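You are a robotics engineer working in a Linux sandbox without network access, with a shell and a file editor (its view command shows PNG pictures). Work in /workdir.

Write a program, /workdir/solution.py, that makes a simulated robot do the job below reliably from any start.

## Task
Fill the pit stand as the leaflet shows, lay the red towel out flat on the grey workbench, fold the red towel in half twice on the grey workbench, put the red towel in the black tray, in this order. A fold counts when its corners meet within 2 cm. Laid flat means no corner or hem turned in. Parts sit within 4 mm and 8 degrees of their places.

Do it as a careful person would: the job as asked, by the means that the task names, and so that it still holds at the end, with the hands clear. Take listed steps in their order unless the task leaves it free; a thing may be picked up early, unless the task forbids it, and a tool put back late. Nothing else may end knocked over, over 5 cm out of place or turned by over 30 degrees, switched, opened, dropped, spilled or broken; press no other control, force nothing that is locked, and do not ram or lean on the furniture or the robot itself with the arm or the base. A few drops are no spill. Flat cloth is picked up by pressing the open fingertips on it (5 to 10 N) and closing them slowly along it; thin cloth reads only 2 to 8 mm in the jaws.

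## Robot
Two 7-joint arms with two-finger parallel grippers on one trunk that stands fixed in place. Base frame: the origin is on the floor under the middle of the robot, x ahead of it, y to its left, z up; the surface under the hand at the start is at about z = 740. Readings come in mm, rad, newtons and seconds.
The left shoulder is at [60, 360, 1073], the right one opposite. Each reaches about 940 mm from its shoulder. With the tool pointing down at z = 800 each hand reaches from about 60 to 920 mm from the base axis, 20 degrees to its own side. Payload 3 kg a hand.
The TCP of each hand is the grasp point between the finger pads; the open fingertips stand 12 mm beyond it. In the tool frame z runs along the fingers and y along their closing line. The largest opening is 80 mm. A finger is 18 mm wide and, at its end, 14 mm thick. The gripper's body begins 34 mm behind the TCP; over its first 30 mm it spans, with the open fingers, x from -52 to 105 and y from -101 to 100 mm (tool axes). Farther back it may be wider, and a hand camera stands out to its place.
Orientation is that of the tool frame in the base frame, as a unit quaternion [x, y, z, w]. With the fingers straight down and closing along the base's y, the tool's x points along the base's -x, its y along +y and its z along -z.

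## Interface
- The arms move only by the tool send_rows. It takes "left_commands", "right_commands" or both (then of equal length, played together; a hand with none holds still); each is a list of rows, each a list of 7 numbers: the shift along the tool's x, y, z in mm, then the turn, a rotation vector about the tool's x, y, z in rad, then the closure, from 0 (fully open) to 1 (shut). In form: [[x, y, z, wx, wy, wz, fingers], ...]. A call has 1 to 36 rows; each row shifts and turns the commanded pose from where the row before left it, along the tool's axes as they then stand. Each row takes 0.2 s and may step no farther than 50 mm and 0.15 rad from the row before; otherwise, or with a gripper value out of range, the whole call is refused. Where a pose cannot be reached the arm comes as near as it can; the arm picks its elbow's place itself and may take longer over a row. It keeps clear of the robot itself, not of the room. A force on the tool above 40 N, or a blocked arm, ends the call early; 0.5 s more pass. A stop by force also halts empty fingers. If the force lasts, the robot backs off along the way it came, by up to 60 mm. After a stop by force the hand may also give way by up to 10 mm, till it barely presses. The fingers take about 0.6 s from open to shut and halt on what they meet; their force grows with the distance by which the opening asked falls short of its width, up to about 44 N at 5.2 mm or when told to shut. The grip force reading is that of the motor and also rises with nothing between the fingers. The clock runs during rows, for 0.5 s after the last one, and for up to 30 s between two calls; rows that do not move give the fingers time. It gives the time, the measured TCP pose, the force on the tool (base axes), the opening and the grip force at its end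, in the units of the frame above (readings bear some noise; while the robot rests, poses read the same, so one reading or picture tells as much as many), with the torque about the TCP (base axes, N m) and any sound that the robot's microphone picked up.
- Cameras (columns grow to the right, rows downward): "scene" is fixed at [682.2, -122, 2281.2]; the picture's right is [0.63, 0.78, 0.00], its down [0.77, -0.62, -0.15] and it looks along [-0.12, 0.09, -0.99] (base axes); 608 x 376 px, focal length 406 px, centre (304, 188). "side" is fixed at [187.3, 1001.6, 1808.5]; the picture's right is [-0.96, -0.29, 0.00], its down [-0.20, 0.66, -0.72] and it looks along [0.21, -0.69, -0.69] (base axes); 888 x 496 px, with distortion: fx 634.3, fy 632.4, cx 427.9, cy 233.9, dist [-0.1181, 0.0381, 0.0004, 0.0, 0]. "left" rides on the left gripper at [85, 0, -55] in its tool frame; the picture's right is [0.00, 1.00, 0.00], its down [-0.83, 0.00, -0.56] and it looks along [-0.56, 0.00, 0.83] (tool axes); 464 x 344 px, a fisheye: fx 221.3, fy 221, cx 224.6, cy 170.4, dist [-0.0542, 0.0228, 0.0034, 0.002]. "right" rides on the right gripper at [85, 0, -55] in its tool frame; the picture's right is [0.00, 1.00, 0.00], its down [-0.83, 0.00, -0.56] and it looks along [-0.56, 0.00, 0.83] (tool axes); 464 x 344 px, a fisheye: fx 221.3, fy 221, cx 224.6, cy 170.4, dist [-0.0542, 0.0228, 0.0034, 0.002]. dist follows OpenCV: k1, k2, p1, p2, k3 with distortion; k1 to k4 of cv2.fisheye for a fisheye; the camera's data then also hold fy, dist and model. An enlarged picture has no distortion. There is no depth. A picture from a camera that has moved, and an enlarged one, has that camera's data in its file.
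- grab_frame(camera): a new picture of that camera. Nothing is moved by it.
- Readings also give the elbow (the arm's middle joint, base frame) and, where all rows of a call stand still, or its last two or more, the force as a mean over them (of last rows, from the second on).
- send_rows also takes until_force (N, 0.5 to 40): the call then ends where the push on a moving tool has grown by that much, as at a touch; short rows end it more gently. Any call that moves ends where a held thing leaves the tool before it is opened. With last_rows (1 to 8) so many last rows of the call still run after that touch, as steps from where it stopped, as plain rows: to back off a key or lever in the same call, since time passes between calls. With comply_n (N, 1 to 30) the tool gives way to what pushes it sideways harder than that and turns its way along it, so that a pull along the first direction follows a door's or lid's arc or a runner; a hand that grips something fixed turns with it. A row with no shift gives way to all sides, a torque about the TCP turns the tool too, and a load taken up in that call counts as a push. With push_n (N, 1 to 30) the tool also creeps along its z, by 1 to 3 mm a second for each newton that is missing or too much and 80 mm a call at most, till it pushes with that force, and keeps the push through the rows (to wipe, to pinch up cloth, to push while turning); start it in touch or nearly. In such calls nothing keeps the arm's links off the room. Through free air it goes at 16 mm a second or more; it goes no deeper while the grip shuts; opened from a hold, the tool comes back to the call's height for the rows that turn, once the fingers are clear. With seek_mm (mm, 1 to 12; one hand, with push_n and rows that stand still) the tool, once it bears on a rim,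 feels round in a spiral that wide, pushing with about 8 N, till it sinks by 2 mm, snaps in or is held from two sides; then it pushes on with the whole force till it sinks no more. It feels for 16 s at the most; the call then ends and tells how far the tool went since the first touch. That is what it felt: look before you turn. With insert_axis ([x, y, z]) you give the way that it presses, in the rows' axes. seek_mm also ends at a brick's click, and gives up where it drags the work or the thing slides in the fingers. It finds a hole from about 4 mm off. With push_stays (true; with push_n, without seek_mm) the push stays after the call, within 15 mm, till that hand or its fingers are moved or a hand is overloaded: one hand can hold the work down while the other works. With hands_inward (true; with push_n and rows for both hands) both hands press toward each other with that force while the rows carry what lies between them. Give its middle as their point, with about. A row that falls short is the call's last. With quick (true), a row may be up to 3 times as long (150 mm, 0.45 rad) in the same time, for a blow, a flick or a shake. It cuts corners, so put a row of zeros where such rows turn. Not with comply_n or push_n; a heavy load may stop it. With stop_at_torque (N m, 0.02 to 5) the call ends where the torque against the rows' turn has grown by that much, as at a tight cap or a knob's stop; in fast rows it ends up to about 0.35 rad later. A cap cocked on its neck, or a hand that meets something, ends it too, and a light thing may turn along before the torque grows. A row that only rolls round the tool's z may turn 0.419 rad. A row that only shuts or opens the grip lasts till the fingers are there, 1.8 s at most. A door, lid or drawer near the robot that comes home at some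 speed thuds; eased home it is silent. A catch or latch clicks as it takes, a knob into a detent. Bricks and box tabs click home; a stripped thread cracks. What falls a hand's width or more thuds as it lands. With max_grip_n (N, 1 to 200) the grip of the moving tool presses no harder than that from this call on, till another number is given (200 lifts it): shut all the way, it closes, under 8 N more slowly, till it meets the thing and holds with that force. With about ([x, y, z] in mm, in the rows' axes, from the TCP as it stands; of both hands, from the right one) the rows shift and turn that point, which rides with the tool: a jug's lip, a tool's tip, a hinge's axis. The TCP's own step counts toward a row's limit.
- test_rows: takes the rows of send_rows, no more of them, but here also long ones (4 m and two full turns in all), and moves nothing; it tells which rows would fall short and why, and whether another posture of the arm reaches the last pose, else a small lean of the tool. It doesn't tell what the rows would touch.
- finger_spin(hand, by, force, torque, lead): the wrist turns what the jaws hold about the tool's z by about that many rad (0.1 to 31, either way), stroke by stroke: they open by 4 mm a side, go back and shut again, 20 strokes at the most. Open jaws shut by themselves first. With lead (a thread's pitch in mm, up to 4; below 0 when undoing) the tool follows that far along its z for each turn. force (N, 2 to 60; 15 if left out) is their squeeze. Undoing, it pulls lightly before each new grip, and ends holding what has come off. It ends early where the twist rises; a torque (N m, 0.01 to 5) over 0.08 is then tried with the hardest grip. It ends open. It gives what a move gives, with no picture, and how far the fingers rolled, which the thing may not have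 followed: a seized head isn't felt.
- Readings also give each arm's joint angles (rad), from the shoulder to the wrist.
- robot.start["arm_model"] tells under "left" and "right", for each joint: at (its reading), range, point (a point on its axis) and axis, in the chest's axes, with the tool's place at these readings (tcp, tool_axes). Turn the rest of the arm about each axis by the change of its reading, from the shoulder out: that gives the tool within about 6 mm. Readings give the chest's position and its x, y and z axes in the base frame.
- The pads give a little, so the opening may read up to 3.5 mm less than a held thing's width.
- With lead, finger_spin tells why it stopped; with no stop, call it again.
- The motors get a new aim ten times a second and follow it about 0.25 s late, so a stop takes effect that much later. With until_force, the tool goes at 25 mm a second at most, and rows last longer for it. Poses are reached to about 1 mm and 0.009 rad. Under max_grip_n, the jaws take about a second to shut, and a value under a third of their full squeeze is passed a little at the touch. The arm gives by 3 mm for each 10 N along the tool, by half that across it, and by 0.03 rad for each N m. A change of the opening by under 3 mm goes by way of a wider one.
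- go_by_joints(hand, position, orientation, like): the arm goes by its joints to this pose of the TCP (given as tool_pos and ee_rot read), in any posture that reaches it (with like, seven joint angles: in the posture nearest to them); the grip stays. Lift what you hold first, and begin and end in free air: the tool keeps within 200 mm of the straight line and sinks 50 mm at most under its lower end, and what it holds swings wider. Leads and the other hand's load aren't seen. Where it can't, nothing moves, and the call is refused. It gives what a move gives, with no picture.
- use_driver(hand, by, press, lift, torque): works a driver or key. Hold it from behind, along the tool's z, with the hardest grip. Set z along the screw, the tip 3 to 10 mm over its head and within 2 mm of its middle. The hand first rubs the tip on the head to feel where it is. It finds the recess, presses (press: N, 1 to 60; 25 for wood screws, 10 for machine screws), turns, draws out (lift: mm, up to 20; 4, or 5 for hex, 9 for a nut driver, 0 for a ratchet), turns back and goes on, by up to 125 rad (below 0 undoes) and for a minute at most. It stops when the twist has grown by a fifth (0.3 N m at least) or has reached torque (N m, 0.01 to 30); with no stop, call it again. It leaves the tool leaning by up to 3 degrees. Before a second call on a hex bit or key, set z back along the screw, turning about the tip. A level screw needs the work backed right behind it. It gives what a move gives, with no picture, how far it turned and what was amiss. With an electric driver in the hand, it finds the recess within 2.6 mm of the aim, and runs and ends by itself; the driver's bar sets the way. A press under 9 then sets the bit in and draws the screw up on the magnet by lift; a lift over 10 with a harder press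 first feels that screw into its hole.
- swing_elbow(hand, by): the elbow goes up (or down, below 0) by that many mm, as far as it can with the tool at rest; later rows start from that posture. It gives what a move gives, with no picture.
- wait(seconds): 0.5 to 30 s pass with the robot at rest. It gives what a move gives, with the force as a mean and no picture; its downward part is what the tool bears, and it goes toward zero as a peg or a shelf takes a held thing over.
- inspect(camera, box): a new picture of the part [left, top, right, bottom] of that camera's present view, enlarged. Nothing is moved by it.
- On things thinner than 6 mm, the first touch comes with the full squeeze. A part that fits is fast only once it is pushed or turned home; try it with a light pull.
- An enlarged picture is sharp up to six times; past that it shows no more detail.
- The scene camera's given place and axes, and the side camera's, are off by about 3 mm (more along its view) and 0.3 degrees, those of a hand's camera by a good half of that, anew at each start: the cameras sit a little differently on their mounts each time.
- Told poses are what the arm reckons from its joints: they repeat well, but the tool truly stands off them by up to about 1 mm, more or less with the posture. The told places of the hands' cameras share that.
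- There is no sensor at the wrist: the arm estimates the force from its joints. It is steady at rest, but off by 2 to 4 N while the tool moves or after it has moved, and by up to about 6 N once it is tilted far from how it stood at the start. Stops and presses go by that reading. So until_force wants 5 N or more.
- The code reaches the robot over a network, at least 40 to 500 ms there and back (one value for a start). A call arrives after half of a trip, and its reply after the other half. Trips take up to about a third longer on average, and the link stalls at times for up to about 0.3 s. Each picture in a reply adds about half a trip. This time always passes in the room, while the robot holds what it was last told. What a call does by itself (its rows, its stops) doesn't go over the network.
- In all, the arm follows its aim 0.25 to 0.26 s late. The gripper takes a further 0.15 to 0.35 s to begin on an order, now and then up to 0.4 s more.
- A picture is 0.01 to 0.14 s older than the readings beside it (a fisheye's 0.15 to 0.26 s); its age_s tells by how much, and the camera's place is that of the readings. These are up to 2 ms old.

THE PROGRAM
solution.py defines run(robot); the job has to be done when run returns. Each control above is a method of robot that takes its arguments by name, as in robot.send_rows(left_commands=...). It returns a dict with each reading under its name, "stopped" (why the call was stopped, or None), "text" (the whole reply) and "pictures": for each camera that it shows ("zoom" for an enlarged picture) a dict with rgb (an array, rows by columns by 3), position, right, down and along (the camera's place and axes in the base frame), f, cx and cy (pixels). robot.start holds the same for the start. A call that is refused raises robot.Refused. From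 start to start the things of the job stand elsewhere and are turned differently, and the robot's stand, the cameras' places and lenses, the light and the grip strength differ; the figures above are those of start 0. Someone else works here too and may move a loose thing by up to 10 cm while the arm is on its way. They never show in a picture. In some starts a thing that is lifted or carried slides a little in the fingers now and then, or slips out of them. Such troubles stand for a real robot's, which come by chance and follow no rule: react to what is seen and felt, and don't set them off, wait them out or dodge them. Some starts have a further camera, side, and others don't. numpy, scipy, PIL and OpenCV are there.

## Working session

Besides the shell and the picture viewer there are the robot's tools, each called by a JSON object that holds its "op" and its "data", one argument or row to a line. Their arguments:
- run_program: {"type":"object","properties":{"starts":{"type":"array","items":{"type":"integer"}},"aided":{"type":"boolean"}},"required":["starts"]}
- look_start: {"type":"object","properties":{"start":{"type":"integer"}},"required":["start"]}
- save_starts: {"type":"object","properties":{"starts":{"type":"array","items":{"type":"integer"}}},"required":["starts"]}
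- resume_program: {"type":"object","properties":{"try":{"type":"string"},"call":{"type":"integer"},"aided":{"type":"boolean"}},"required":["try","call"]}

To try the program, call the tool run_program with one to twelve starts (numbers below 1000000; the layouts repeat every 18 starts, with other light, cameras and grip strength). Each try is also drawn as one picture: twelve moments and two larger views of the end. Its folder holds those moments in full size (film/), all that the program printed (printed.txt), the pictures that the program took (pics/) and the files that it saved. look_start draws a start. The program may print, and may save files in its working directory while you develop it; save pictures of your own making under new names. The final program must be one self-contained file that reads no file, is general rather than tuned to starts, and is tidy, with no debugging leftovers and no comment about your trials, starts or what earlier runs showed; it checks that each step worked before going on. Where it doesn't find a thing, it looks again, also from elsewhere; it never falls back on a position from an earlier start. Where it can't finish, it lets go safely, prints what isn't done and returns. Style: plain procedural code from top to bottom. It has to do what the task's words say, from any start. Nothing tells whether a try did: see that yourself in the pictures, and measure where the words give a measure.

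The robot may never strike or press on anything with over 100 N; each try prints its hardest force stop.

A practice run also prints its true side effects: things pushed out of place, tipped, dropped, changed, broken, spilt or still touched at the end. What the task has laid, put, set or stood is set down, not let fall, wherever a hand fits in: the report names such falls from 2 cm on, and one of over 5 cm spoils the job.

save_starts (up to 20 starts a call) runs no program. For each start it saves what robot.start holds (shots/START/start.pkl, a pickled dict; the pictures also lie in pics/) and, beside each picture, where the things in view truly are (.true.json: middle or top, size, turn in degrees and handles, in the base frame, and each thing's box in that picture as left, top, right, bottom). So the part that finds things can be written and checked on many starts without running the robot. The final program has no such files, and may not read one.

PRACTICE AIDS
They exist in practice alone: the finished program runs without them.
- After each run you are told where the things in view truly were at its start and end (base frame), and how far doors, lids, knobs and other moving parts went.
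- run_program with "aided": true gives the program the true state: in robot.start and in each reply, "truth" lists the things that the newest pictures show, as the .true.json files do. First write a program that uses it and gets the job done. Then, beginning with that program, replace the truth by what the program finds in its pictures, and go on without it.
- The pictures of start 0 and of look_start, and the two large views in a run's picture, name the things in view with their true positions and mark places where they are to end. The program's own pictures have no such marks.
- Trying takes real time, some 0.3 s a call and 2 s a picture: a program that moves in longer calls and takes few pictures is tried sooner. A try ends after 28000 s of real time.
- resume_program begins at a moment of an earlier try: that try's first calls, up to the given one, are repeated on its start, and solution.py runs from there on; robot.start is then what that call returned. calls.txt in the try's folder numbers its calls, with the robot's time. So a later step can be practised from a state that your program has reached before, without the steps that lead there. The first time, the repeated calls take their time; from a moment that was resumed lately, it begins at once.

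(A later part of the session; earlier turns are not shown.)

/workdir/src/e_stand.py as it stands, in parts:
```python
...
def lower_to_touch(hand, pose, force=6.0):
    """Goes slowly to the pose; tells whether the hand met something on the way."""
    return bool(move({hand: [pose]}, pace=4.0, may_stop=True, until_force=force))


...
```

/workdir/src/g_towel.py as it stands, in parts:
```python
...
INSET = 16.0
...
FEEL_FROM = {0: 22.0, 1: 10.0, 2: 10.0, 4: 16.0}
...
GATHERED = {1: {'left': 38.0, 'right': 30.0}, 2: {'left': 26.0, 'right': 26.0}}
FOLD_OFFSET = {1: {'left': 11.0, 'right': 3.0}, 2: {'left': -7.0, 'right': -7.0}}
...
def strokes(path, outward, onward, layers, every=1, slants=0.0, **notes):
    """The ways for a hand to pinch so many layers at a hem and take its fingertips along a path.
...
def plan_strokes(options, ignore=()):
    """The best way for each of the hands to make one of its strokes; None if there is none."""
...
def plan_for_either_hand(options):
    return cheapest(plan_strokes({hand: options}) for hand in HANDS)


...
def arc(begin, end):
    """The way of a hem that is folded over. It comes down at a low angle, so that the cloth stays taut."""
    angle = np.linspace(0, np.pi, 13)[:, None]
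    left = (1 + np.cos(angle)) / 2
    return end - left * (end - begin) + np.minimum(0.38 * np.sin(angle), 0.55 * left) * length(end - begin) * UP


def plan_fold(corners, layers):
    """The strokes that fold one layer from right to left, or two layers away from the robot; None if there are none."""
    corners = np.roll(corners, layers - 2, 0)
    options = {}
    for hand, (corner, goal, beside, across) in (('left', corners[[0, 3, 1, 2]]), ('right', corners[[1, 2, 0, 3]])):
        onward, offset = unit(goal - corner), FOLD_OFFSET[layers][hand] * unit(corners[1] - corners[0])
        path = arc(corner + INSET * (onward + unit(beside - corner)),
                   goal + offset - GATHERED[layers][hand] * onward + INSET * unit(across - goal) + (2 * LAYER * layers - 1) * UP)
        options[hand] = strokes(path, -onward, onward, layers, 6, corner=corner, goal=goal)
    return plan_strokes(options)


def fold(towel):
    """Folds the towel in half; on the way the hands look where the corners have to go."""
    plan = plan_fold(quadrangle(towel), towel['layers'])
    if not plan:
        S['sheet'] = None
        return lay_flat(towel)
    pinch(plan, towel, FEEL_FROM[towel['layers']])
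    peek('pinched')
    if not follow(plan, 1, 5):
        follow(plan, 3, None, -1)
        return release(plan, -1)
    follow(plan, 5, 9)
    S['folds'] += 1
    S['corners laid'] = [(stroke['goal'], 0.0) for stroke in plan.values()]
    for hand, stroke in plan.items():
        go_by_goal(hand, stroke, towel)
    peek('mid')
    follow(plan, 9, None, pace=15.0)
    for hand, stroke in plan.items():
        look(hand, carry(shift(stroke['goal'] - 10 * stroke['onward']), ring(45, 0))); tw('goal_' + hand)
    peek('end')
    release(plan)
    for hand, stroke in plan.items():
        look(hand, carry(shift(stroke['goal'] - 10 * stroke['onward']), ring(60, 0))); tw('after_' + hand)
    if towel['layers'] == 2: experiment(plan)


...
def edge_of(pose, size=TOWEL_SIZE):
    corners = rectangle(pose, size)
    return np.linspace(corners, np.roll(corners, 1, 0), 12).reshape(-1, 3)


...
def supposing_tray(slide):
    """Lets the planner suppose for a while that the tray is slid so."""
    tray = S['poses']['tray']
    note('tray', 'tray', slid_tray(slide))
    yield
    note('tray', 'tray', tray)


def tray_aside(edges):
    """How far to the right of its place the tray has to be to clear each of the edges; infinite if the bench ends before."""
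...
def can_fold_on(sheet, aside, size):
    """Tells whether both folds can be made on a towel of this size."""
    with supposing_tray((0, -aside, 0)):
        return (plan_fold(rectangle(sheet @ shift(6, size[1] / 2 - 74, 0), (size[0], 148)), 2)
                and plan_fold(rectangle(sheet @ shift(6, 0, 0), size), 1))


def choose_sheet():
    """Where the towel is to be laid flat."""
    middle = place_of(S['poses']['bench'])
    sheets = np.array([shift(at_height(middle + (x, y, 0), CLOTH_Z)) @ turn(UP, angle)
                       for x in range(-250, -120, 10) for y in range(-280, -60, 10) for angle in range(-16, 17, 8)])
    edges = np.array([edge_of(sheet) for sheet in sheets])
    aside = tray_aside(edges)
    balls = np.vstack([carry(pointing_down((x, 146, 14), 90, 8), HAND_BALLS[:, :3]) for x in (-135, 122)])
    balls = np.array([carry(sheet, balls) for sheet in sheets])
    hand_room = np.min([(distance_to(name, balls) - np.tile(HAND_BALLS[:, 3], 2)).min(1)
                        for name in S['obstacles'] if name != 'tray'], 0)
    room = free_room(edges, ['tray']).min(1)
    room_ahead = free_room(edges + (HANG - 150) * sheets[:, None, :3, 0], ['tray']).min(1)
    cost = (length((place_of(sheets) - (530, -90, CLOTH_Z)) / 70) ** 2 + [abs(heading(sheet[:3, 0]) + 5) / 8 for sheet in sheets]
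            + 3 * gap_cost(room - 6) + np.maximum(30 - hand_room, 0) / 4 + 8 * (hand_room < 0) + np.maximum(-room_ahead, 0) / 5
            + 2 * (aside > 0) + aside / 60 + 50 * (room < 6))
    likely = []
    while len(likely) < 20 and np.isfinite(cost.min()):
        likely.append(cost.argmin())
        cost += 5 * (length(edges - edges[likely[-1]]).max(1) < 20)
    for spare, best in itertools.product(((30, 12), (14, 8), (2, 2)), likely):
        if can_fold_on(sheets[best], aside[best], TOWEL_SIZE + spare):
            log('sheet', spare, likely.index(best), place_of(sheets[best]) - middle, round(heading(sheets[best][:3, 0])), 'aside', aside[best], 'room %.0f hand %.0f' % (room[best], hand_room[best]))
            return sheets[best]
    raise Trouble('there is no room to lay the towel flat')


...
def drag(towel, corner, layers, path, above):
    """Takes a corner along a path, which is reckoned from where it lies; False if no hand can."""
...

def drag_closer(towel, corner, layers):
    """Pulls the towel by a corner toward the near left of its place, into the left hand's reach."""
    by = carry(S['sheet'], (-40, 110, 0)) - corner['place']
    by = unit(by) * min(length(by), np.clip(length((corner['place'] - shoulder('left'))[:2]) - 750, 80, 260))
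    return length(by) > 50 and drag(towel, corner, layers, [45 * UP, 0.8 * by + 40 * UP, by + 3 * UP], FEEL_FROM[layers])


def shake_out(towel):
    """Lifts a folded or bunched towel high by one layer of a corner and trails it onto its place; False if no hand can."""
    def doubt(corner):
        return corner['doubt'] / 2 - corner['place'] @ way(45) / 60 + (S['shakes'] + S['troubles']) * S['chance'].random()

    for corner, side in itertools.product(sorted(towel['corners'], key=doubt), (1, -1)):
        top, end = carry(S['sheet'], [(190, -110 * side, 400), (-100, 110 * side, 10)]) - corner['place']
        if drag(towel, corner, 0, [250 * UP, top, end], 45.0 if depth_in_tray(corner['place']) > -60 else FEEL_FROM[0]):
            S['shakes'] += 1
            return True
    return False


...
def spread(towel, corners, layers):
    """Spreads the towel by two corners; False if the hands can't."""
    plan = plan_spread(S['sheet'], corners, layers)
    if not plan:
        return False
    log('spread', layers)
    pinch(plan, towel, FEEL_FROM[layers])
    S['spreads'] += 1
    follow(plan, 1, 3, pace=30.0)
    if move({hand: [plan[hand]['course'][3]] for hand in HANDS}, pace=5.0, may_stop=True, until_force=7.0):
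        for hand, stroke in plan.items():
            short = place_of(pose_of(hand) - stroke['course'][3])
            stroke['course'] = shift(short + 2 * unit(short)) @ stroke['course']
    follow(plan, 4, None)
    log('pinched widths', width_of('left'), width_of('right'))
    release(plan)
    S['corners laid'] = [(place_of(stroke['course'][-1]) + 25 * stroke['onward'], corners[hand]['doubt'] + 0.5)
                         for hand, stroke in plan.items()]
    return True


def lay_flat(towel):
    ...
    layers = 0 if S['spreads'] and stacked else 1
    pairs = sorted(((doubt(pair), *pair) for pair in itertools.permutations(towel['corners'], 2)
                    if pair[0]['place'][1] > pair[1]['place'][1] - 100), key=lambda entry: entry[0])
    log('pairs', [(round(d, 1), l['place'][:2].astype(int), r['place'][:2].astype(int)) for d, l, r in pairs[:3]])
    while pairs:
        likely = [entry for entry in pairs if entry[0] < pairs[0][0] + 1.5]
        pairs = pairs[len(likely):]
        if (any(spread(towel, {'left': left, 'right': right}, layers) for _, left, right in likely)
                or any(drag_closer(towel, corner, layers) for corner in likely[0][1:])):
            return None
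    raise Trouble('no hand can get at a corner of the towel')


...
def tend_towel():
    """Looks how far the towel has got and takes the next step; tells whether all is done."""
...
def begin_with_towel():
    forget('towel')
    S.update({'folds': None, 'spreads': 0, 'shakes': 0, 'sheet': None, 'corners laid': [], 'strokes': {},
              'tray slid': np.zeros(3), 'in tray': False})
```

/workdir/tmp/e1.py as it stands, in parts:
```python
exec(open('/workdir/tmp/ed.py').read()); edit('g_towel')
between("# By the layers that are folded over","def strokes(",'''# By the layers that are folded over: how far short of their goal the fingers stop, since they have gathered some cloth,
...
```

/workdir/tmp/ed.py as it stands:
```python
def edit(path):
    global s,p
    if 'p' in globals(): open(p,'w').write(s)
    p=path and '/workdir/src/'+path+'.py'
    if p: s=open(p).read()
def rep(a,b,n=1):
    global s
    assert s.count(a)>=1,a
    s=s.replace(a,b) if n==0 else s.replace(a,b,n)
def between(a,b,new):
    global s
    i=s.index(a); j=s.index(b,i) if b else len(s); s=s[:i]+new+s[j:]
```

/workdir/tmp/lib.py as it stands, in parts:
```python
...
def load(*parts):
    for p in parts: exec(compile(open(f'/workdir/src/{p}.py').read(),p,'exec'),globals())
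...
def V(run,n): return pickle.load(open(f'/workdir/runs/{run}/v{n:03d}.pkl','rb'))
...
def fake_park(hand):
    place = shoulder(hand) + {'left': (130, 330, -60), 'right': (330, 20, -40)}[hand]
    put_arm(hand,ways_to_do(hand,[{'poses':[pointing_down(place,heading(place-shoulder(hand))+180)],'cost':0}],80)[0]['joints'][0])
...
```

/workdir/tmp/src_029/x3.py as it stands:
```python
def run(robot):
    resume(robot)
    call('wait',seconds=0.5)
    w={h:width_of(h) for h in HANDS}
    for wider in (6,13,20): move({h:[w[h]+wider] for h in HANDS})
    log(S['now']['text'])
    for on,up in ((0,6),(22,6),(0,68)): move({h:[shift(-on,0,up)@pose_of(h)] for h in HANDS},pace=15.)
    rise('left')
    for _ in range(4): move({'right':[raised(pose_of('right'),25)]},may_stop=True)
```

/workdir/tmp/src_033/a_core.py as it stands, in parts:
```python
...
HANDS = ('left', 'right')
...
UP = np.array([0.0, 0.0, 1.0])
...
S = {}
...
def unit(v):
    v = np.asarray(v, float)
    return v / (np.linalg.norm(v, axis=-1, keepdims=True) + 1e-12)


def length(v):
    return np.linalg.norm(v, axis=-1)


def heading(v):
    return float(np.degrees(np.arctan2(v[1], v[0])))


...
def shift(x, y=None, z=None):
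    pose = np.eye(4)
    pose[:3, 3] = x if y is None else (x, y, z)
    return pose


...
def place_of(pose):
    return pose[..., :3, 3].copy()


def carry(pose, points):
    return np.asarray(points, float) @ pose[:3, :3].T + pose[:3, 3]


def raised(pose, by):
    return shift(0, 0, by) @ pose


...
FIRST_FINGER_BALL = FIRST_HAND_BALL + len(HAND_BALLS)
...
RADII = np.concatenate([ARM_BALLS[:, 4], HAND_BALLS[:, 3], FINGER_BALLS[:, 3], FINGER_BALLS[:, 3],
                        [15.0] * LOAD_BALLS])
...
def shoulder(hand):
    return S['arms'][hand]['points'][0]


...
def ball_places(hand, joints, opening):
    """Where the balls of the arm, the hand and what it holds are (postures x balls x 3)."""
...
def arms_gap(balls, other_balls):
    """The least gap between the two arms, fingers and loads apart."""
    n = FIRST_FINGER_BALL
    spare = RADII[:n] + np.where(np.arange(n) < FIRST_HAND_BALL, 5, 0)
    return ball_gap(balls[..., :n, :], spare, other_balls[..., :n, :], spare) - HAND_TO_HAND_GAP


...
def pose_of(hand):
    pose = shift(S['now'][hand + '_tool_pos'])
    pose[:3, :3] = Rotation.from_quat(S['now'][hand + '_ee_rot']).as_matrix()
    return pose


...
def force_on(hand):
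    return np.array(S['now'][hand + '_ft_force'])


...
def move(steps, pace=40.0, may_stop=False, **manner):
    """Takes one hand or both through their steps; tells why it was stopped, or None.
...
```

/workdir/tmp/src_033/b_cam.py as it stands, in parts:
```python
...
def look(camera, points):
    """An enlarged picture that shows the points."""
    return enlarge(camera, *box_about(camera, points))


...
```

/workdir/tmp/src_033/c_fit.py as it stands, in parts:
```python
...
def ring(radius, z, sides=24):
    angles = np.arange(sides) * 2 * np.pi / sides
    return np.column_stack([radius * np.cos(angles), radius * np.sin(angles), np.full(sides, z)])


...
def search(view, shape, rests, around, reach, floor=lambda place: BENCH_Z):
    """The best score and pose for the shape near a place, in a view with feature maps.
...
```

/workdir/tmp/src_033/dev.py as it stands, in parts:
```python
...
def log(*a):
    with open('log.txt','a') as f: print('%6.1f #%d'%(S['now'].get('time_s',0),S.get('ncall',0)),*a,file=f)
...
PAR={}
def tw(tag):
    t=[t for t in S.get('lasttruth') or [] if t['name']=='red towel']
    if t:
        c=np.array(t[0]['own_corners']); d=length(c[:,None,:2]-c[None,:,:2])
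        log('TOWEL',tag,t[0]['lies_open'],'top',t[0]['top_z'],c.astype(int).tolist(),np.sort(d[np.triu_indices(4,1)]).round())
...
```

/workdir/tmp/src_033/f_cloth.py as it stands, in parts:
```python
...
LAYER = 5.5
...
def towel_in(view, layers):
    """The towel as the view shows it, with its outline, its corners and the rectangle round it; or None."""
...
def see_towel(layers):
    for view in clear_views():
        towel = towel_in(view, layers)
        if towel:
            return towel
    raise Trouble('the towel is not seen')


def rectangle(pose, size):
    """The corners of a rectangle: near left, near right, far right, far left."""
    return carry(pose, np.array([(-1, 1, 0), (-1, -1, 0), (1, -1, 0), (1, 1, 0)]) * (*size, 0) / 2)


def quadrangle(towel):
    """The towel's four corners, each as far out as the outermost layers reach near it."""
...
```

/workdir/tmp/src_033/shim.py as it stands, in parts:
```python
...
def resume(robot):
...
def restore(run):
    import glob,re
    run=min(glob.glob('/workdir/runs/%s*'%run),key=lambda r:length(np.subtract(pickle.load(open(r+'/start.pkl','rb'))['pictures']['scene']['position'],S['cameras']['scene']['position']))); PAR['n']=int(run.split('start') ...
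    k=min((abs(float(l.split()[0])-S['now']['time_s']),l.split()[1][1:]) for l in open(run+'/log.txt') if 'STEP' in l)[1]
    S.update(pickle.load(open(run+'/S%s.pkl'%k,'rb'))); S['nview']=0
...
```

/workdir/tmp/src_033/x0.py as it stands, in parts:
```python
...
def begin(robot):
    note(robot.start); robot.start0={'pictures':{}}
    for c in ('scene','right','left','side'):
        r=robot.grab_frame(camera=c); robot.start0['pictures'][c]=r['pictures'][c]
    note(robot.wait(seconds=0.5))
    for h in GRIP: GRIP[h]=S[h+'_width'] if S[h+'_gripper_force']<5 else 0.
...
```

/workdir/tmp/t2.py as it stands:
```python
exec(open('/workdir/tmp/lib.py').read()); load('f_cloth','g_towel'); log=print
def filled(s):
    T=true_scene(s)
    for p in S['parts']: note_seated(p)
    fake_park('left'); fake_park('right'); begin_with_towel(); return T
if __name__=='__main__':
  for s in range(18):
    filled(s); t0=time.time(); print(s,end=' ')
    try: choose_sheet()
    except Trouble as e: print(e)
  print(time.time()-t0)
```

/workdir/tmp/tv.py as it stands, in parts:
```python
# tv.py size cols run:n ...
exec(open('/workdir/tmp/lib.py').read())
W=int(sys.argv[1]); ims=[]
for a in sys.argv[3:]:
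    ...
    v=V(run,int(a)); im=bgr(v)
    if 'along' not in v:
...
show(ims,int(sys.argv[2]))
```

```bash
cd /workdir && cat src/x3.py; tmp/lg 034_start123 430 1010 | grep -E "TOWEL seen|drag|spread|TROUBLE|pinched|sheet|slid" | cut -c1-170; grep -n "after_right" runs/034_start122/log.txt runs/033_start115/log.txt | cut -c1-70
```

```text
def rel(tag):
    t=S['truth']['red towel']; c=np.array(t['own_corners']); o=PAR.setdefault('o',np.argsort(c[:,2])); k=c[o]
    d=heading(k.mean(0)-t['centre']); u=way(d-45); M=np.array([u,np.cross(UP,u),UP]).T
    log('REL %-6s'%tag,'%3.0f z%2.0f '%(d,k[0,2]-740)+' '.join('%3.0f,%3.0f,%2.0f'%tuple(p) for p in (k[1:]-k[0])@M)+' D%.0f'%length(k[:,None,:2]-k[None,:,:2]).max(),'w',width_of('right'))
def run(robot):
    resume(robot); restore('029')
    towel=see_towel(4); rel('start')
    tray = max((raised_to(S['poses']['tray'], BENCH_Z) @ turn(UP, 45 + 90 * quarter) for quarter in range(4)), key=lambda pose: pose[:3, 0] @ way(-135))
    onward = tray[:3, 0]
    apex = towel['rim'][np.argmax(towel['rim'] @ onward)]
    outward = unit(apex - towel['rim'].mean(0))
    begin = apex - 22 * outward + 6 * UP
    stations = [(x, 0, z) for x, z in ((-175, 55), (-110, 62), (-55,56), (0, 50)) if x > carry(inverse(tray), begin)[0] + 20]
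    path = [begin, begin + 28 * UP, *carry(tray, stations + [(60, 0, 38), (72, 0, 24)])]
    plan = plan_for_either_hand([option for slant in (0, 15) for option in strokes(
        path, 2 * [outward] + (len(path) - 2) * [onward], onward, 4, slants=-slant * onward, corner=apex)])
    log('begin',carry(inverse(tray), begin),plan['right']['lean'])
    pinch(plan, towel, 16.0); peek('held','right'); rel('held')
    for k in range(1,len(path)):
        follow(plan,k,k+1,pace=12.0); keep(enlarge('right',(20,30),(440,330))); rel(str(k))
    release(plan); peek('rel','right'); rel('let go')
    S['in tray']=True; see_towel(4)
55 456.2 #258 pinched [('left', (90, 0), (759.9), 7.2)]
56 473.1 #271 TOWEL seen 0.5 top 778.0 [[322, -47, 760], [531, -22, 762], [621, -21, 743], [310, -45, 745]] [ 12. 90. 210. 222. 300. 312.]
56 473.1 #271 drag ['right'] [ 78.1 -17.3 3. ]
58 489.1 #277 pinched [('right', (90, 0), (758.8), 8.0)]
59 500.7 #288 TOWEL seen 0.49 top 781.0 [[382, -50, 767], [495, -15, 750], [592, -15, 743], [278, -51, 746]] [ 97. 104. 118. 213. 220. 316.]
59 500.7 #288 drag ['right'] [-76.6 -23.2 3. ]
61 517.2 #294 pinched [('right', (90, 0), (755.8), 8.0)]
62 527.5 #305 TOWEL seen 0.49 top 775.0 [[379, -42, 767], [479, 6, 752], [584, 12, 743], [278, -49, 746]] [101. 105. 111. 208. 212. 312.]
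62 527.5 #305 drag ['right'] [-71.9 -35.1 3. ]
64 543.5 #311 pinched [('right', (90, 0), (756.1), 3.7)]
65 554.5 #322 TOWEL seen 0.48 top 773.0 [[372, -34, 766], [467, 28, 751], [560, 48, 743], [275, -51, 746]] [ 95. 98. 113. 205. 208. 302.]
65 554.5 #322 drag ['right'] [-62. -50.6 3. ]
67 571.6 #328 pinched [('right', (-90, 0), (755.7), 2.9)]
68 584.0 #339 TOWEL seen 0.49 top 773.0 [[379, -22, 764], [479, 43, 751], [569, 67, 743], [290, -42, 746]] [ 91. 93. 119. 207. 210. 300.]
68 584.0 #339 drag ['right'] [-59.1 -53.9 3. ]
70 602.2 #345 pinched [('right', (-90, 0), (756.1), 3.9)]
71 614.3 #356 TOWEL seen 0.49 top 780.0 [[364, -20, 753], [495, 55, 751], [583, 83, 749], [306, -29, 746]] [ 59. 92. 151. 207. 242. 299.]
71 614.3 #356 drag ['right'] [-43.2 -67.3 3. ]
73 630.6 #362 pinched [('right', (90, 0), (759.7), 5.7)]
74 641.3 #373 TOWEL seen 0.48 top 779.0 [[362, -16, 753], [444, 11, 767], [596, 95, 750], [308, -29, 746]] [ 56. 86. 142. 174. 259. 314.]
74 641.3 #373 drag ['right'] [-58.9 -54.1 3. ]
76 656.6 #379 pinched [('right', (-90, 0), (760.6), 0.0)]
76 663.9 #381 pinched [('right', (-90, 0), (760.6), 0.0)]
76 672.0 #383 pinched [('right', (-90, 0), (760.4), 4.1)]
77 683.1 #394 TOWEL seen 0.46 top 780.0 [[370, -12, 752], [452, 10, 768], [559, 80, 750], [322, -18, 746]] [ 48. 85. 128. 133. 210. 256.]
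77 683.1 #394 drag ['right'] [-58.9 -54.1 3. ]
79 697.6 #400 pinched [('right', (-90, 0), (762.7), 4.7)]
80 708.6 #411 TOWEL seen 0.41 top 780.0 [[373, -10, 751], [454, -4, 777], [518, 68, 743], [329, -14, 746]] [ 44. 81. 96. 125. 165. 206.]
80 708.6 #411 drag ['right'] [-47.6 -64.3 3. ]
82 727.8 #417 pinched [('right', (-90, 0), (760.4), 0.0)]
82 738.3 #419 pinched [('right', (-90, 0), (759.6), 0.0)]
82 748.4 #421 pinched [('right', (-90, 0), (759.3), 0.0)]
82 750.0 #422 TROUBLE the fingers do not catch the towel
83 759.3 #432 TOWEL seen 0.44 top 779.0 [[362, -24, 750], [452, -19, 774], [534, 79, 753], [323, -24, 746]] [ 39. 90. 128. 129. 200. 235.]
83 759.3 #432 drag ['right'] [-49.9 -62.6 3. ]
85 774.0 #438 pinched [('right', (90, 0), (756.4), 2.8)]
85 775.1 #439 TROUBLE stopped in row 3 (right hand): the held thing left the tool
86 784.9 #450 TOWEL seen 0.46 top 780.0 [[357, -32, 750], [443, -37, 777], [557, 83, 758], [318, -31, 746]] [ 39. 86. 125. 166. 231. 265.]
86 784.9 #450 drag ['right'] [-51.7 -61.1 3. ]
88 800.3 #456 pinched [('right', (90, 0), (758.0), 5.0)]
89 810.7 #467 TOWEL seen 0.37 top 790.0 [[334, -39, 749], [416, -103, 758], [463, 54, 748], [296, -41, 746]] [ 38. 104. 135. 159. 164. 192.]
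89 810.7 #467 drag ['right'] [-28.3 -74.8 3. ]
91 826.9 #473 pinched [('right', (-90, 8), (761.4), 0.0)]
91 834.3 #475 pinched [('right', (-90, 8), (761.1), 0.0)]
91 844.4 #477 pinched [('right', (-90, 8), (761.0), 0.0)]
91 846.0 #478 TROUBLE the fingers do not catch the towel
92 854.9 #488 TOWEL seen 0.38 top 793.0 [[332, -40, 749], [419, -110, 773], [448, 51, 752], [293, -42, 746]] [ 39. 112. 143. 147. 164. 181.]
92 854.9 #488 drag ['left'] [-21.5 -77. 3. ]
94 875.0 #496 pinched [('left', (-90, 0), (761.8), 4.6)]
95 893.4 #509 TOWEL seen 0.38 top 787.0 [[330, -41, 749], [421, -111, 757], [446, 50, 750], [294, -40, 746]] [ 36. 115. 145. 147. 163. 177.]
95 893.4 #509 drag ['right'] [-20.5 -77.3 3. ]
97 909.5 #515 pinched [('right', (-90, 8), (762.7), 5.0)]
98 931.8 #526 TOWEL seen 0.39 top 786.0 [[330, -41, 749], [421, -112, 756], [451, 64, 748], [293, -40, 746]] [ 37. 115. 147. 160. 179. 189.]
98 931.8 #526 drag ['left'] [-20.9 -77.2 3. ]
100 952.5 #534 pinched [('left', (-90, 0), (760.9), 0.0)]
100 960.1 #536 pinched [('left', (-90, 0), (760.2), 0.0)]
100 967.8 #538 pinched [('left', (-90, 0), (760.2), 0.0)]
100 969.2 #539 TROUBLE the fingers do not catch the towel
101 983.0 #551 TOWEL seen 0.39 top 786.0 [[330, -41, 749], [421, -112, 758], [457, 61, 753], [293, -40, 746]] [ 37. 115. 147. 163. 177. 193.]
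101 983.0 #551 drag ['right'] [-25. -76. 3.]
103 996.8 #557 pinched [('right', (90, 0), (758.8), 2.8)]
runs/034_start122/log.txt:120: 263.6 #159 TOWEL after_right 0.51 top 7
runs/034_start122/log.txt:157: 326.3 #207 TOWEL after_right 0.27 top 7
runs/034_start122/log.txt:284: 662.8 #396 TOWEL after_right 0.51 top 7
runs/034_start122/log.txt:321: 731.8 #443 TOWEL after_right 0.26 top 7
runs/033_start115/log.txt:126: 274.1 #164 TOWEL after_right 0.52 top 7
runs/033_start115/log.txt:167: 340.9 #214 TOWEL after_right 0.28 top 7
```

```bash
cd /workdir && tmp/lg 034_start123 150 458 | grep -E "TOWEL seen|drag|spread|TROUBLE|sheet|slid|size" | cut -c1-150; python3 tmp/tv.py 280 4 034_123:51 56 59 71; grep -n "restore" -A8 src/x0.py src/shim.py | head -30
```

```text
18 165.2 #90 TOWEL seen 0.66 top 791.0 [[590, -374, 744], [615, -519, 743], [832, -335, 745], [560, -178, 744]] [147. 198. 245. 285. 314. 345.]
18 165.2 #90 size [313.4 272.9] short 90
18 165.2 #90 drag ['right'] [-63.8 48.2 3. ]
21 188.7 #107 TOWEL seen 0.84 top 774.0 [[534, -338, 743], [668, -496, 743], [784, -224, 746], [491, -107, 743]] [207. 235. 275. 296. 315. 427.]
21 188.7 #107 size [322. 295.4] short 72
21 188.7 #107 drag ['right'] [-71.2 36.5 3. ]
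24 212.5 #124 TOWEL seen 0.92 top 765.0 [[472, -304, 743], [668, -422, 743], [725, -135, 745], [426, -58, 744]] [229. 250. 293. 304. 309. 437.]
24 212.5 #124 size [325.2 294.9] short 59
24 212.5 #124 drag ['right'] [-78.2 16.8 3. ]
27 239.2 #142 TOWEL seen 0.82 top 778.0 [[472, -305, 743], [682, -395, 743], [631, -119, 772], [461, -53, 744]] [182. 228. 245. 252. 281. 407.]
27 239.2 #142 size [306.2 302.5] short 60
27 239.2 #142 spread 1
32 297.6 #172 TOWEL seen 0.93 top 773.0 [[614, -267, 748], [317, -331, 755], [288, -46, 743], [544, 20, 751]] [264. 286. 295. 304. 394. 418.]
32 297.6 #172 size [310.2 296.4] short 33
32 297.6 #172 spread 1
37 357.2 #203 TOWEL seen 0.99 top 753.0 [[314, -328, 749], [616, -333, 743], [630, -37, 743], [316, -37, 747]] [291. 296. 302. 314. 421. 430.]
37 357.2 #203 size [316.7 300. ] short 10
51 403.5 #240 TOWEL seen 0.52 top 760.0 [[328, -46, 760], [630, -42, 758], [630, -42, 743], [317, -42, 745]] [ 0. 12. 302. 302. 313. 313.]
51 403.5 #240 size [318.8 149.9] short 5
53 417.6 #248 size [ 2.1 -0.1] short 5
53 417.6 #248 sheet (30, 12) 9 [-210. -120. 5.] 0 aside 160.0 room 27 hand 9
53 417.6 #248 drag ['left'] [-79.4 -10. 3. ]
src/shim.py:12:def restore(run):
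src/shim.py-13-    import glob,re
src/shim.py-14-    run=min(glob.glob('/workdir/runs/%s*'%run),key=lambda r:length(np.subtract(pickle.load(open(r+'/start.pkl','rb'))['pictures']['scene']['position'],S['cameras']['scene']['position']))); PAR['n']=int(run.split('start')[1])
src/shim.py-15-    k=min((abs(float(l.split()[0])-S['now']['time_s']),l.split()[1][1:]) for l in open(run+'/log.txt') if 'STEP' in l)[1]
src/shim.py-16-    S.update(pickle.load(open(run+'/S%s.pkl'%k,'rb'))); S['nview']=0
src/shim.py-17-def true_towel():
src/shim.py-18-    call('inspect',camera='scene',box=[int(x) for x in np.ravel(box_about('scene',box_corners((560,-80,740),(500,700,0))))]); return S['truth']['red towel']
```

View /workdir/tmp/a.png

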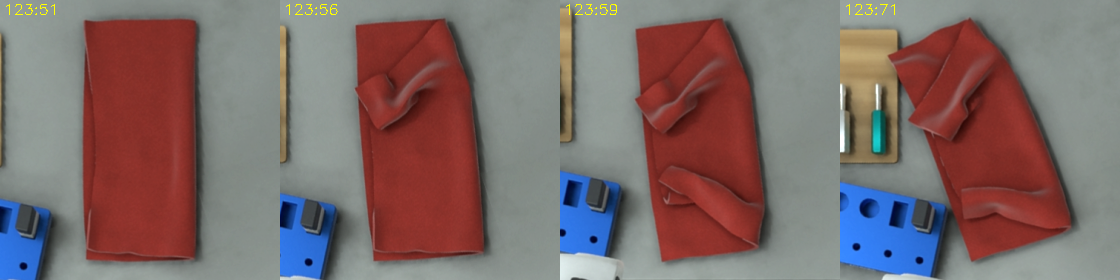

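```bash
cd /workdir && grep sheet runs/034_start123/log.txt; cat > tmp/w5.py <<'E'
__name__='x'
exec(open('/workdir/tmp/t2.py').read())
def state(run,k):
    begin(run); f=min(glob.glob('/workdir/runs/%s/S*.pkl'%run),key=lambda f:(k-int(f.split('/S')[1][:-4]))%10000); S.update(pickle.load(open(f,'rb'))); fake_park('left'); fake_park('right')
if len(sys.argv)>1:
  state('034_start123',240); t=towel_in(V('034_start123',51),2); q=quadrangle(t); print(q)
  for d in [(0,0),(10,0),(0,-10),(0,-30),(20,-30),(-10,0),(0,10),(0,20)]:
    p=plan_fold(q+(*d,0),2); print(d,p and [(p[h]['lean'],round(p[h]['cost'],1)) for h in p])
  for w in (2,5,10): 
    p=plan_fold(q+np.outer((0,1,1,0),(0,-w,0)),2); print(w,p and [(p[h]['lean'],round(p[h]['cost'],1)) for h in p])
  _w=ways_to_do
  def ways_to_do(h,*a):
    r=_w(h,*a); print(h,sorted({w['lean'] for w in r})); return r
  plan_fold(q,2)
E
OMP_NUM_THREADS=1 python3 tmp/w5.py 1
cat > tmp/w6.py <<'E'
exec(open('/workdir/tmp/w5.py').read())
import re
for r in sorted(glob.glob('/workdir/runs/03[134]*')):
    r=os.path.basename(r); print(r[:3]+r[9:],end=' '); T=open('/workdir/runs/%s/log.txt'%r).read().split('\n'); J={int(l.split()[0]):l for l in open('/workdir/runs/%s/joints.txt'%r)}
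    for i,l in enumerate(T):
        m=re.search(r'TOWEL seen.*?(\[\[.*\]\])',l)
        if m: c=np.array(eval(m[1]))
        if ' spread ' in l: print('S',end=' ')
        if 'TOWEL end' in l: print('F',end=' ')
        m=re.search(r"drag \['(\w+)'\] \[(.*)\]",l)
        if m:
            by=np.array(m[2].split(),float); k=[x for x in T[i:] if 'pinched' in x]
            if not k: continue
            k=int(re.search(r'#(\d+)',k[0])[1]); p=np.array(eval(re.findall(r'\[.*?\]',J[k])[1 if m[1]=='left' else 3]))
            print('shake' if by[2]!=3 else '%.1f'%(unit(by[:2])@unit((p-c.mean(0))[:2])),end=' ')
    print()
E
OMP_NUM_THREADS=1 python3 tmp/w6.py
```

```text
 105.2 #54 sheet (30, 12) 9 [-210. -120.    5.] 0 aside 160.0 room 27 hand 9
 417.6 #248 sheet (30, 12) 9 [-210. -120.    5.] 0 aside 160.0 room 27 hand 9
[[ 317.72  -45.88  745.  ]
 [ 318.87 -186.79  745.  ]
 [ 631.93 -186.65  745.  ]
 [ 629.46  -43.61  745.  ]]
(0, 0) None
(10, 0) None
(0, -10) None
(0, -30) None
(20, -30) None
(-10, 0) None
(0, 10) None
(0, 20) [((-90, 16), np.float64(7.1)), ((90, 22), np.float64(6.6))]
2 None
5 None
10 None
left [(-90, -24), (-90, -16), (-90, -8), (-90, 0), (90, -24), (90, -16), (90, -8), (90, 0)]
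right [(-90, -24), (-90, -8), (-90, 0), (-90, 8), (90, -24), (90, -16), (90, -8), (90, 0), (90, 8), (90, 22)]
03173 0.7 1.0 1.0 S F F 
03174 0.4 1.0 1.0 S F F 
03175 S F F 
03177 
03178 
03180 
03181 0.2 S F F 
03182 S F F S 0.9 0.6 S S S S S S F F 0.9 
03184 0.5 0.9 1.0 S S F F 
03187 
03188 0.6 S F F 
03189 0.7 S F S S S S S F F 
033108 
033109 0.7 1.0 0.9 -0.7 S S F F 
033110 0.4 1.0 S F F 
033111 S F F shake S S S F F 
033112 0.3 S F F 
033113 S F F shake S S S S S F F 
033114 0.5 S F F shake S F F 
033115 0.5 S F F 
033116 0.2 0.8 0.8 S F F 
033117 0.3 S F F shake S S S F F 
033118 S F F 
033119 0.4 S F F shake shake shake S S S S S F F 
034108 0.7 S F F shake S S S F F 
034109 0.7 1.0 -0.6 S S F F shake shake S F F 
034117 0.3 S F F shake S S S S F F 
034119 0.4 S F F shake S S S S F F 
034120 0.5 0.9 1.0 S S F F shake S S S F F 
034121 0.2 S F F shake S S F F 
034122 0.2 S F F shake S S S S F F 
034123 0.3 0.9 0.9 -0.7 S S F -0.9 -0.9 -0.9 -0.9 -0.8 -0.8 -0.5 -0.9 -0.9 -0.7 -0.8 -0.8 -0.7 -0.7 -0.7 -0.7 -0.7 
034124 0.6 S F F shake S F F 
034125 S F F shake S F F 
```

```bash
cd /workdir && cat > tmp/w7.py <<'E'
exec(open('/workdir/tmp/w5.py').read())
state('034_start123',240); t=towel_in(V('034_start123',51),2); q=quadrangle(t)
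_b=best_pair
def best_pair(options,opening,ignore=()):
    ways={h:ways_to_do(h,options[h],opening,ignore) for h in HANDS}; print([len(w) for w in ways.values()])
    B={h:np.array([ball_places(h,w['joints'],opening) for w in ways[h]]) for h in HANDS}
    G=np.array([arms_gap(B['right'],l) for l in B['left']]); m=G.min(2); seen=set()
    for f in np.argsort(-m.ravel()):
        i,j=np.unravel_index(f,m.shape); key=(ways['left'][i]['lean'],ways['right'][j]['lean'])
        if key in seen: continue
        seen.add(key); k=G[i,j].argmin(); n=FIRST_FINGER_BALL
        d=length(B['left'][i,k,:n,None]-B['right'][j,k,:n])-RADII[:n,None]-RADII[:n]
        print(key,i,j,m[i,j].round(1),k,np.unravel_index(d.argmin(),d.shape))
        if len(seen)>4: break
plan_fold(q,2); best_pair=_b
for dx in (-20,0,20,40,60,80): print(dx,[ '%4.1f'%sum(p[h]['cost'] for h in p) if p else '  - ' for dy in range(-60,41,20) for p in [plan_fold(q+(dx,dy,0),2)]])
E
OMP_NUM_THREADS=1 timeout 500 python3 tmp/w7.py
```

```text
[41, 25]
((-90, 0), (-90, -24)) 36 22 -27.6 5 (np.int64(24), np.int64(26))
((90, -24), (90, 22)) 35 23 -31.5 7 (np.int64(17), np.int64(17))
((90, 0), (-90, -24)) 6 20 -33.3 0 (np.int64(27), np.int64(26))
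((90, -8), (-90, -24)) 21 22 -36.9 12 (np.int64(26), np.int64(26))
((90, 0), (90, 22)) 6 24 -37.7 0 (np.int64(21), np.int64(17))
-20 ['  - ', '  - ', '  - ', '  - ', '14.7', '15.2']
0 ['  - ', '  - ', '  - ', '  - ', '13.8', '16.8']
20 ['  - ', '  - ', '15.4', '  - ', '  - ', '  - ']
40 ['  - ', '  - ', '18.6', '  - ', '  - ', '  - ']
60 ['  - ', '  - ', '  - ', '  - ', '  - ', '  - ']
80 ['  - ', '  - ', '  - ', '  - ', '  - ', '  - ']
```

```bash
cd /workdir && cat > tmp/w8.py <<'E'
import sys; a=sys.argv.pop(); exec(open('/workdir/tmp/w5.py').read())
log=lambda *a:None
for s in eval(a):
    filled(s); sh=choose_sheet(); aside=tray_aside(edge_of(sh)[None])[0]; out=''
    with supposing_tray((0,-aside,0)):
      for lay in (1,2):
        for L,W in ((292,314),(314,294)):
          for dx,dy in ((0,0),(-10,-10),(-10,10),(10,-10),(10,10)):
            P=sh@shift(dx+(L-294)/2+4,dy-(314-W)/4,0)
            p=plan_fold(rectangle(P,(L,W)),1) if lay==1 else plan_fold(rectangle(P@shift(0,W/4+2,0),(L,W/2-5)),2)
            out+='%3.0f'%sum(p[h]['cost'] for h in p) if p else '  -'
          out+=' |'
    print('%2d'%s,place_of(sh)[:2].astype(int),'%3.0f'%heading(sh[:3,0]),out,flush=True)
E
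(OMP_NUM_THREADS=1 timeout 550 python3 tmp/w8.py 'range(9)' > tmp/o1 & OMP_NUM_THREADS=1 timeout 550 python3 tmp/w8.py 'range(9,18)' > tmp/o2; wait); cat tmp/o1 tmp/o2
```

```text
 0 [ 530 -130]   0   5  7  5  7  5 |  5  6  5  6  5 |  8  8  8 10  8 | 10 10 10 10  9 |
 1 [ 550 -130]   0   6  6  5  6  6 |  5  5  5  5  5 |  8 10  8  9  8 |  9 10  9  9 10 |
 2 [560 -50]   0   5  7  5  8  7 |  5  6  6  6  8 |  9  8  8  8  9 | 10 10 10 10 10 |
 3 [470 -70]  -8   5  7  5  7  5 |  5  5  4  6  4 |  8  8  8  8  8 | 10 11 11 11 11 |
 4 [ 530 -130]   0   6  -  5  -  5 |  5  7  5  7  5 |  8  8  8 10  8 | 10 10 10 10  9 |
 5 [470 -90]   0   6  6  5  5  5 |  5  5  5  5  5 |  8  9  9  8  9 | 11 11 11 10 11 |
 6 [480 -50]   0   6 15  6 11  5 |  5  7  5  7  5 |  8  8  8  8  8 | 10 11 10 10 10 |
 7 [ 530 -120]   0   5  6  5  6  5 |  5  5  5  5  5 |  8  8  9  8  8 | 10 10 10  9 10 |
 8 [560 -50]   0   6  5  6  6  7 |  6  6  6  6  8 |  8  8  8  8  8 | 10 10 10 10 10 |
 9 [ 480 -100]   0   5  6  5  6  5 |  5  5  5  5  5 |  8  8  9  8  8 | 10 11 11 10 10 |
10 [490 -60]   8   6  8  5  8  5 |  5  6  5  6  5 |  9  9 10  8 10 | 11 10 12 10 12 |
11 [530 -90]   0   5  7  5  6  5 |  5  6  5  5  5 |  8  8  8  8  8 | 10 10 10 10 10 |
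12 [560 -80]   0   5  5  5  6  7 |  5  5  5  5  6 |  8  8  9  8  9 | 10 10 10 10 10 |
13 [ 470 -120]   0   6  8  5  8  5 |  5  6  5  6  5 |  8  9  9  8  8 | 10 10 11 10 10 |
14 [450 -50]   0   5  6  6  6  6 |  5  5  5  5  6 |  8  9  9  8  8 | 11 12 11 11 11 |
15 [ 490 -210]   8   9  -  5  -  7 |  7  -  5  -  6 | 13  -  - 12  - |  -  -  - 14  - |
16 [ 510 -100]   0   5  6  5  6  5 |  5  5  5  5  5 |  8  8  9  8  9 | 10 10 10 10 10 |
17 [ 480 -170]   8   6  9  5  8  6 |  5  6  5  6  5 | 10 12 12 10 12 | 11 14 12 10 11 |
```

```bash
cd /workdir && cat > tmp/e.py <<'E'
exec(open('/workdir/tmp/ed.py').read())
edit('g_towel')
between("def plan_fold(","def fold(",'''def fold_strokes(corners, layers, inset=INSET):
    """Each hand's ways to fold one layer from right to left, or two layers away from the robot."""
    corners = np.roll(corners, layers - 2, 0)
    options = {}
    for hand, (corner, goal, beside, across) in (('left', corners[[0, 3, 1, 2]]), ('right', corners[[1, 2, 0, 3]])):
        onward, offset = unit(goal - corner), FOLD_OFFSET[layers][hand] * unit(corners[1] - corners[0])
        path = arc(corner + INSET * onward + inset * unit(beside - corner),
                   goal + offset - GATHERED[layers][hand] * onward + inset * unit(across - goal) + (2 * LAYER * layers - 1) * UP)
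        options[hand] = strokes(path, -onward, onward, layers, 6, corner=corner, goal=goal)
    return options


def plan_fold(corners, layers):
    """The strokes of a fold, or None. Where room is short, they begin farther from the corners, or one hand folds alone."""
    plan = plan_strokes(fold_strokes(corners, layers))
    for inset in (32, 56):
        options = fold_strokes(corners, layers, inset)
        plan = plan or (plan_strokes(options) if layers == 1 else plan_for_either_hand(options['left']))
    return plan


''')
between("        return (plan_fold(rect","def choose_sheet",'''        return (plan_strokes(fold_strokes(rectangle(sheet @ shift(6, size[1] / 2 - 74, 0), (size[0], 148)), 2))
                and plan_strokes(fold_strokes(rectangle(sheet @ shift(6, 0, 0), size), 1)))


''')
between("def drag_closer(","def shake_out",'''def drag_closer(towel, corner, layers):
    """Pulls the towel by a corner toward the near left of its place, into the left hand's reach; False if that is no use.

    A pull across the towel only turns the corner over, so it uses up more of the patience.
    """
    by = carry(S['sheet'], (-40, 110, 0)) - corner['place']
    by = unit(by) * min(length(by), np.clip(length((corner['place'] - shoulder('left'))[:2]) - 750, 80, 260))
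    path = [45 * UP, 0.8 * by + 40 * UP, by + 3 * UP]
    if S['drags'] > 5 or length(by) < 50 or not drag(towel, corner, layers, path, FEEL_FROM[layers]):
        return False
    S['drags'] += 1 if by @ (corner['place'] - towel['rim'].mean(0)) > 0 else 3
    return True


''')
rep("""            S['shakes'] += 1
""","""            S['shakes'], S['drags'] = S['shakes'] + 1, 0
""")
rep("""    S['spreads'] += 1
""","""    S['spreads'], S['drags'] = S['spreads'] + 1, 0
""")
rep("""for corner in likely[0][1:])):""","""for corner in likely[0][1:])
                or S['drags'] > 5 and shake_out(towel)):""")
rep("'spreads': 0, 'shakes': 0,","'spreads': 0, 'shakes': 0, 'drags': 0,")
edit(None)
E
python3 tmp/e.py; cat > src/x5.py <<'E'
def experiment(plan):
    h=next(iter(plan)); st=plan[h]; on=st['onward']; side=np.cross(UP,on)
    def snap(tag): look(h, carry(shift(st['goal'] - 10 * on), ring(60, 0))); tw(tag)
    for tag,back,w in [('pat',2,0*on),('wipex',14,12*on),('wipey',8,-10*side),('wipez',8,10*side)]:
        tool=shift(-back*on+(PAR['side']-(tag=='wipez')*12)*side)@st['course'][-1]
        move({h:[0.0,raised(tool,45),raised(tool,10)]},pace=15.0)
        lower_to_touch(h,raised(tool,-14),6.0); log('touch',carry(pose_of(h),(0,0,12))[2],force_on(h))
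        p=pose_of(h)
        move({h:3*[0.0]+([shift(w)@p] if w.any() else [])},pace=4.0,push_n=PAR['push'])
        log('pressed',tag,carry(pose_of(h),(0,0,12))[2],force_on(h))
        move({h:[raised(pose_of(h),60),40.0]},pace=15.0); snap(tag)
E
cat > src/x3.py <<'E'
def run(robot):
    resume(robot); restore('034'); S['drags']=0; PAR.update(push=5.0,side=16)
    tend_towel(); towel=see_towel(4); tw('seen')
E
cat src/shim.py | head -11; grep STEP runs/034_start123/log.txt | sed -n 8,10p; ./mk a_core b_cam c_fit d_scene e_stand f_cloth g_towel dev shim x5 x3
```

```text
ARM={'left': {'at': [0.06615, -0.40177, 0.07959, 2.5206, 0.03665, 1.02189, 0.12078], 'range': [[-2.86234, 2.86234], [-1.72788, 1.72788], [-2.86234, 2.86234], [0.10472, 3.03687], [-2.86234, 2.86234], [-0.57596, 3.12414], [-3.64774, 2.07694]], 'point': [[60.0, 360.0, 0.0], [60.0, 360.0, 0.0], [-63.3, 368.2, 290.8], [11.8, 356.6, 323.0], [379.3, 309.1, 193.0], [379.3, 309.1, 193.0], [466.7, 298.5, 86.0]], 'axis': [[0.0, 0.0, -1.0], [0.0661, 0.9978, 0.0], [0.3903, -0.0259, -0.9203], [0.1389, 0.9898, 0.0311], [-0.8469, 0.1025, 0.5217], [0.1201, 0.9928, -0.0001], [0.0, 0.0001, 1.0]], 'slides': [False, False, False, False, False, False, False], 'tcp': [466.7, 298.5, -14.0], 'tool_axes': [[-1.0, -0.0004, 0.0], [-0.0004, 1.0, -0.0001], [0.0, -0.0001, -1.0]]}, 'right': {'at': [0.52674, -0.03142, 0.07679, 2.28656, 0.00314, 0.88698, 0.60074], 'range': [[-2.86234, 2.86234], [-1.72788, 1.72788], [-2.86234, 2.86234], [0.10472, 3.03687], [-2.86234, 2.86234], [-0.57596, 3.12414], [-3.64774, 2.07694]], 'point': [[60.0, -360.0, 0.0], [60.0, -360.0, 0.0], [51.4, -365.0, 315.8], [119.3, -318.2, 318.4], [407.5, -120.1, 139.6], [407.5, -120.1, 139.6], [480.0, -70.3, 32.6]], 'axis': [[0.0, 0.0, 1.0], [-0.5028, 0.8644, 0.0], [-0.0272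, -0.0158, 0.9995], [-0.5676, 0.8233, -0.0024], [0.6388, 0.4385, -0.6321], [-0.5659, 0.8245, 0.0001], [-0.0005, -0.0002, -1.0]], 'slides': [False, False, False, False, False, False, False], 'tcp': [479.9, -70.3, -67.4], 'tool_axes': [[-1.0, -0.0007, 0.0005], [-0.0007, 1.0, -0.0002], [-0.0005, -0.0002, -1.0]]}}
def resume(robot):
    st=dict(robot.start); st.update(robot.wait(seconds=0.5)); st['pictures']={}; st['arm_model']=ARM; st.setdefault('chest position',[0.0, 0.2, 1072.9])
    for c in ('scene','side','left','right'):
        try: st['pictures'][c]=robot.grab_frame(camera=c)['pictures'][c]
        except robot.Refused: pass
    class R:
        start=st
        def __getattr__(self,k): return getattr(robot,k)
    prepare(R()); read_cameras(); list_parts()
 342.5 #190 STEP
 390.8 #228 STEP
 463.9 #261 STEP
```

{"op": "resume_program", "data": {
  "try": "034_start123",
  "call": 228,
  "aided": true
}}

```text
start 123: the program crashed; ended at 392 s after 5 calls; force stops 0; side effects: towel tray was pushed out of place; picture: runs/035_start123/film.png
truly, at the start (base frame, mm): pit stand middle [351.0, 114.0, 751.0], turned -102.0 degrees; red oil tube middle [364.0, 268.0, 779.0], turned 78.0 degrees; yellow oil tube middle [423.0, 361.0, 779.0], turned -43.0 degrees; green oil tube middle [670.0, 334.0, 753.0], turned -80.0 degrees; hard case battery middle [648.0, 236.0, 769.0], turned -18.0 degrees; hard case battery middle [614.0, 44.0, 769.0], turned 69.0 degrees; purple nut driver middle [496.0, 190.0, 754.0], turned -90.0 degrees; orange nut driver middle [496.0, 286.0, 754.0], turned -90.0 degrees; teal nut driver middle [496.0, 94.0, 754.0], turned -90.0 degrees; pink nut driver middle [496.0, 238.0, 754.0], turned -90.0 degrees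; silver nut driver middle [496.0, 142.0, 754.0], turned -90.0 degrees; red towel middle [692.0, -433.0, 758.0], its own corners [[673.0, -415.0, 743.0], [582.0, -474.0, 743.0], [805.0, -529.0, 744.0], [739.0, -288.0, 744.0]], 37% lying open; grey workbench top [670.0, -60.0, 740.0], turned 90.0 degrees; towel tray top [413.0, -332.0, 744.0], turned -93.0 degrees; pit kit board middle [530.0, 190.0, 743.0], turned -90.0 degrees; orange t-shirt middle [670.0, 434.0, 775.0], its own corners (two of the hem, then the upper outer ends) [[674.0, 515.0, 742.0], [693.0, 439.0, 741.0], [571.0, 418.0, 741.0], [743.0, 495.0, 743.0]], the middle of its top edge [617.0, 342.0, 742.0], 17% lying open
truly, at the end (base frame, mm): pit stand middle [350.0, 115.0, 751.0], turned -102.0 degrees; red oil tube middle [364.0, 268.0, 779.0], turned 78.0 degrees; yellow oil tube middle [423.0, 361.0, 779.0], turned -43.0 degrees; green oil tube middle [670.0, 334.0, 753.0], turned -80.0 degrees; hard case battery middle [648.0, 236.0, 769.0], turned -18.0 degrees; hard case battery middle [359.0, 28.0, 774.0], turned 78.0 degrees; purple nut driver middle [496.0, 190.0, 754.0], turned -90.0 degrees; orange nut driver middle [496.0, 286.0, 754.0], turned -90.0 degrees; teal nut driver middle [496.0, 94.0, 754.0], turned -90.0 degrees; pink nut driver middle [496.0, 238.0, 754.0], turned -90.0 degrees; silver nut driver middle [496.0, 142.0, 754.0], turned -90.0 degrees; red towel middle [476.0, -114.0, 746.0], its own corners [[328.0, -46.0, 760.0], [630.0, -42.0, 758.0], [630.0, -42.0, 743.0], [317.0, -42.0, 745.0]], 52% lying open; grey workbench top [670.0, -60.0, 740.0], turned 90.0 degrees; towel tray top [413.0, -487.0, 744.0], turned -94.0 degrees; pit stand leaflet middle [822.0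, 93.0, 873.0], turned -95.0 degrees; pit kit board middle [530.0, 190.0, 743.0], turned -90.0 degrees
Traceback (most recent call last):
  File "solution.py", line 2467, in run
    resume(robot); restore('034'); S['drags']=0; PAR.update(push=5.0,side=16)
                   ~~~~~~~^^^^^^^
  File "solution.py", line 2451, in restore
    k=min((abs(float(l.split()[0])-S['now']['time_s']),l.split()[1][1:]) for l in open(run+'/log.txt') if 'STEP' in l)[1]
      ~~~^^^^^^^^^^^^^^^^^^^^^^^^^^^^^^^^^^^^^^^^^^^^^^^^^^^^^^^^^^^^^^^^^^^^^^^^^^^^^^^^^^^^^^^^^^^^^^^^^^^^^^^^^^^^^
  File "solution.py", line 2451, in <genexpr>
    k=min((abs(float(l.split()[0])-S['now']['time_s']),l.split()[1][1:]) for l in open(run+'/log.txt') if 'STEP' in l)[1]
               ~~~~~^^^^^^^^^^^^^^
ValueError: could not convert string to float: 'def'
```

```bash
cd /workdir; r=$(ls -td runs/* | head -1); echo $r; grep -E "TOWEL|touch|pressed|pinched|TROUBLE" $r/log.txt | cut -c1-150
```

```text
runs/035_start123grep: runs/035_start123/log.txt: No such file or directory
```

```bash
cd /workdir && sed -i "s/if 'STEP' in l)/if l.endswith(' STEP\\\\n'))/" src/shim.py && grep -n STEP src/shim.py | cut -c1-200; ./mk a_core b_cam c_fit d_scene e_stand f_cloth g_towel dev shim x5 x3
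```

```text
15:    k=min((abs(float(l.split()[0])-S['now']['time_s']),l.split()[1][1:]) for l in open(run+'/log.txt') if l.endswith(' STEP\n'))[1]
```

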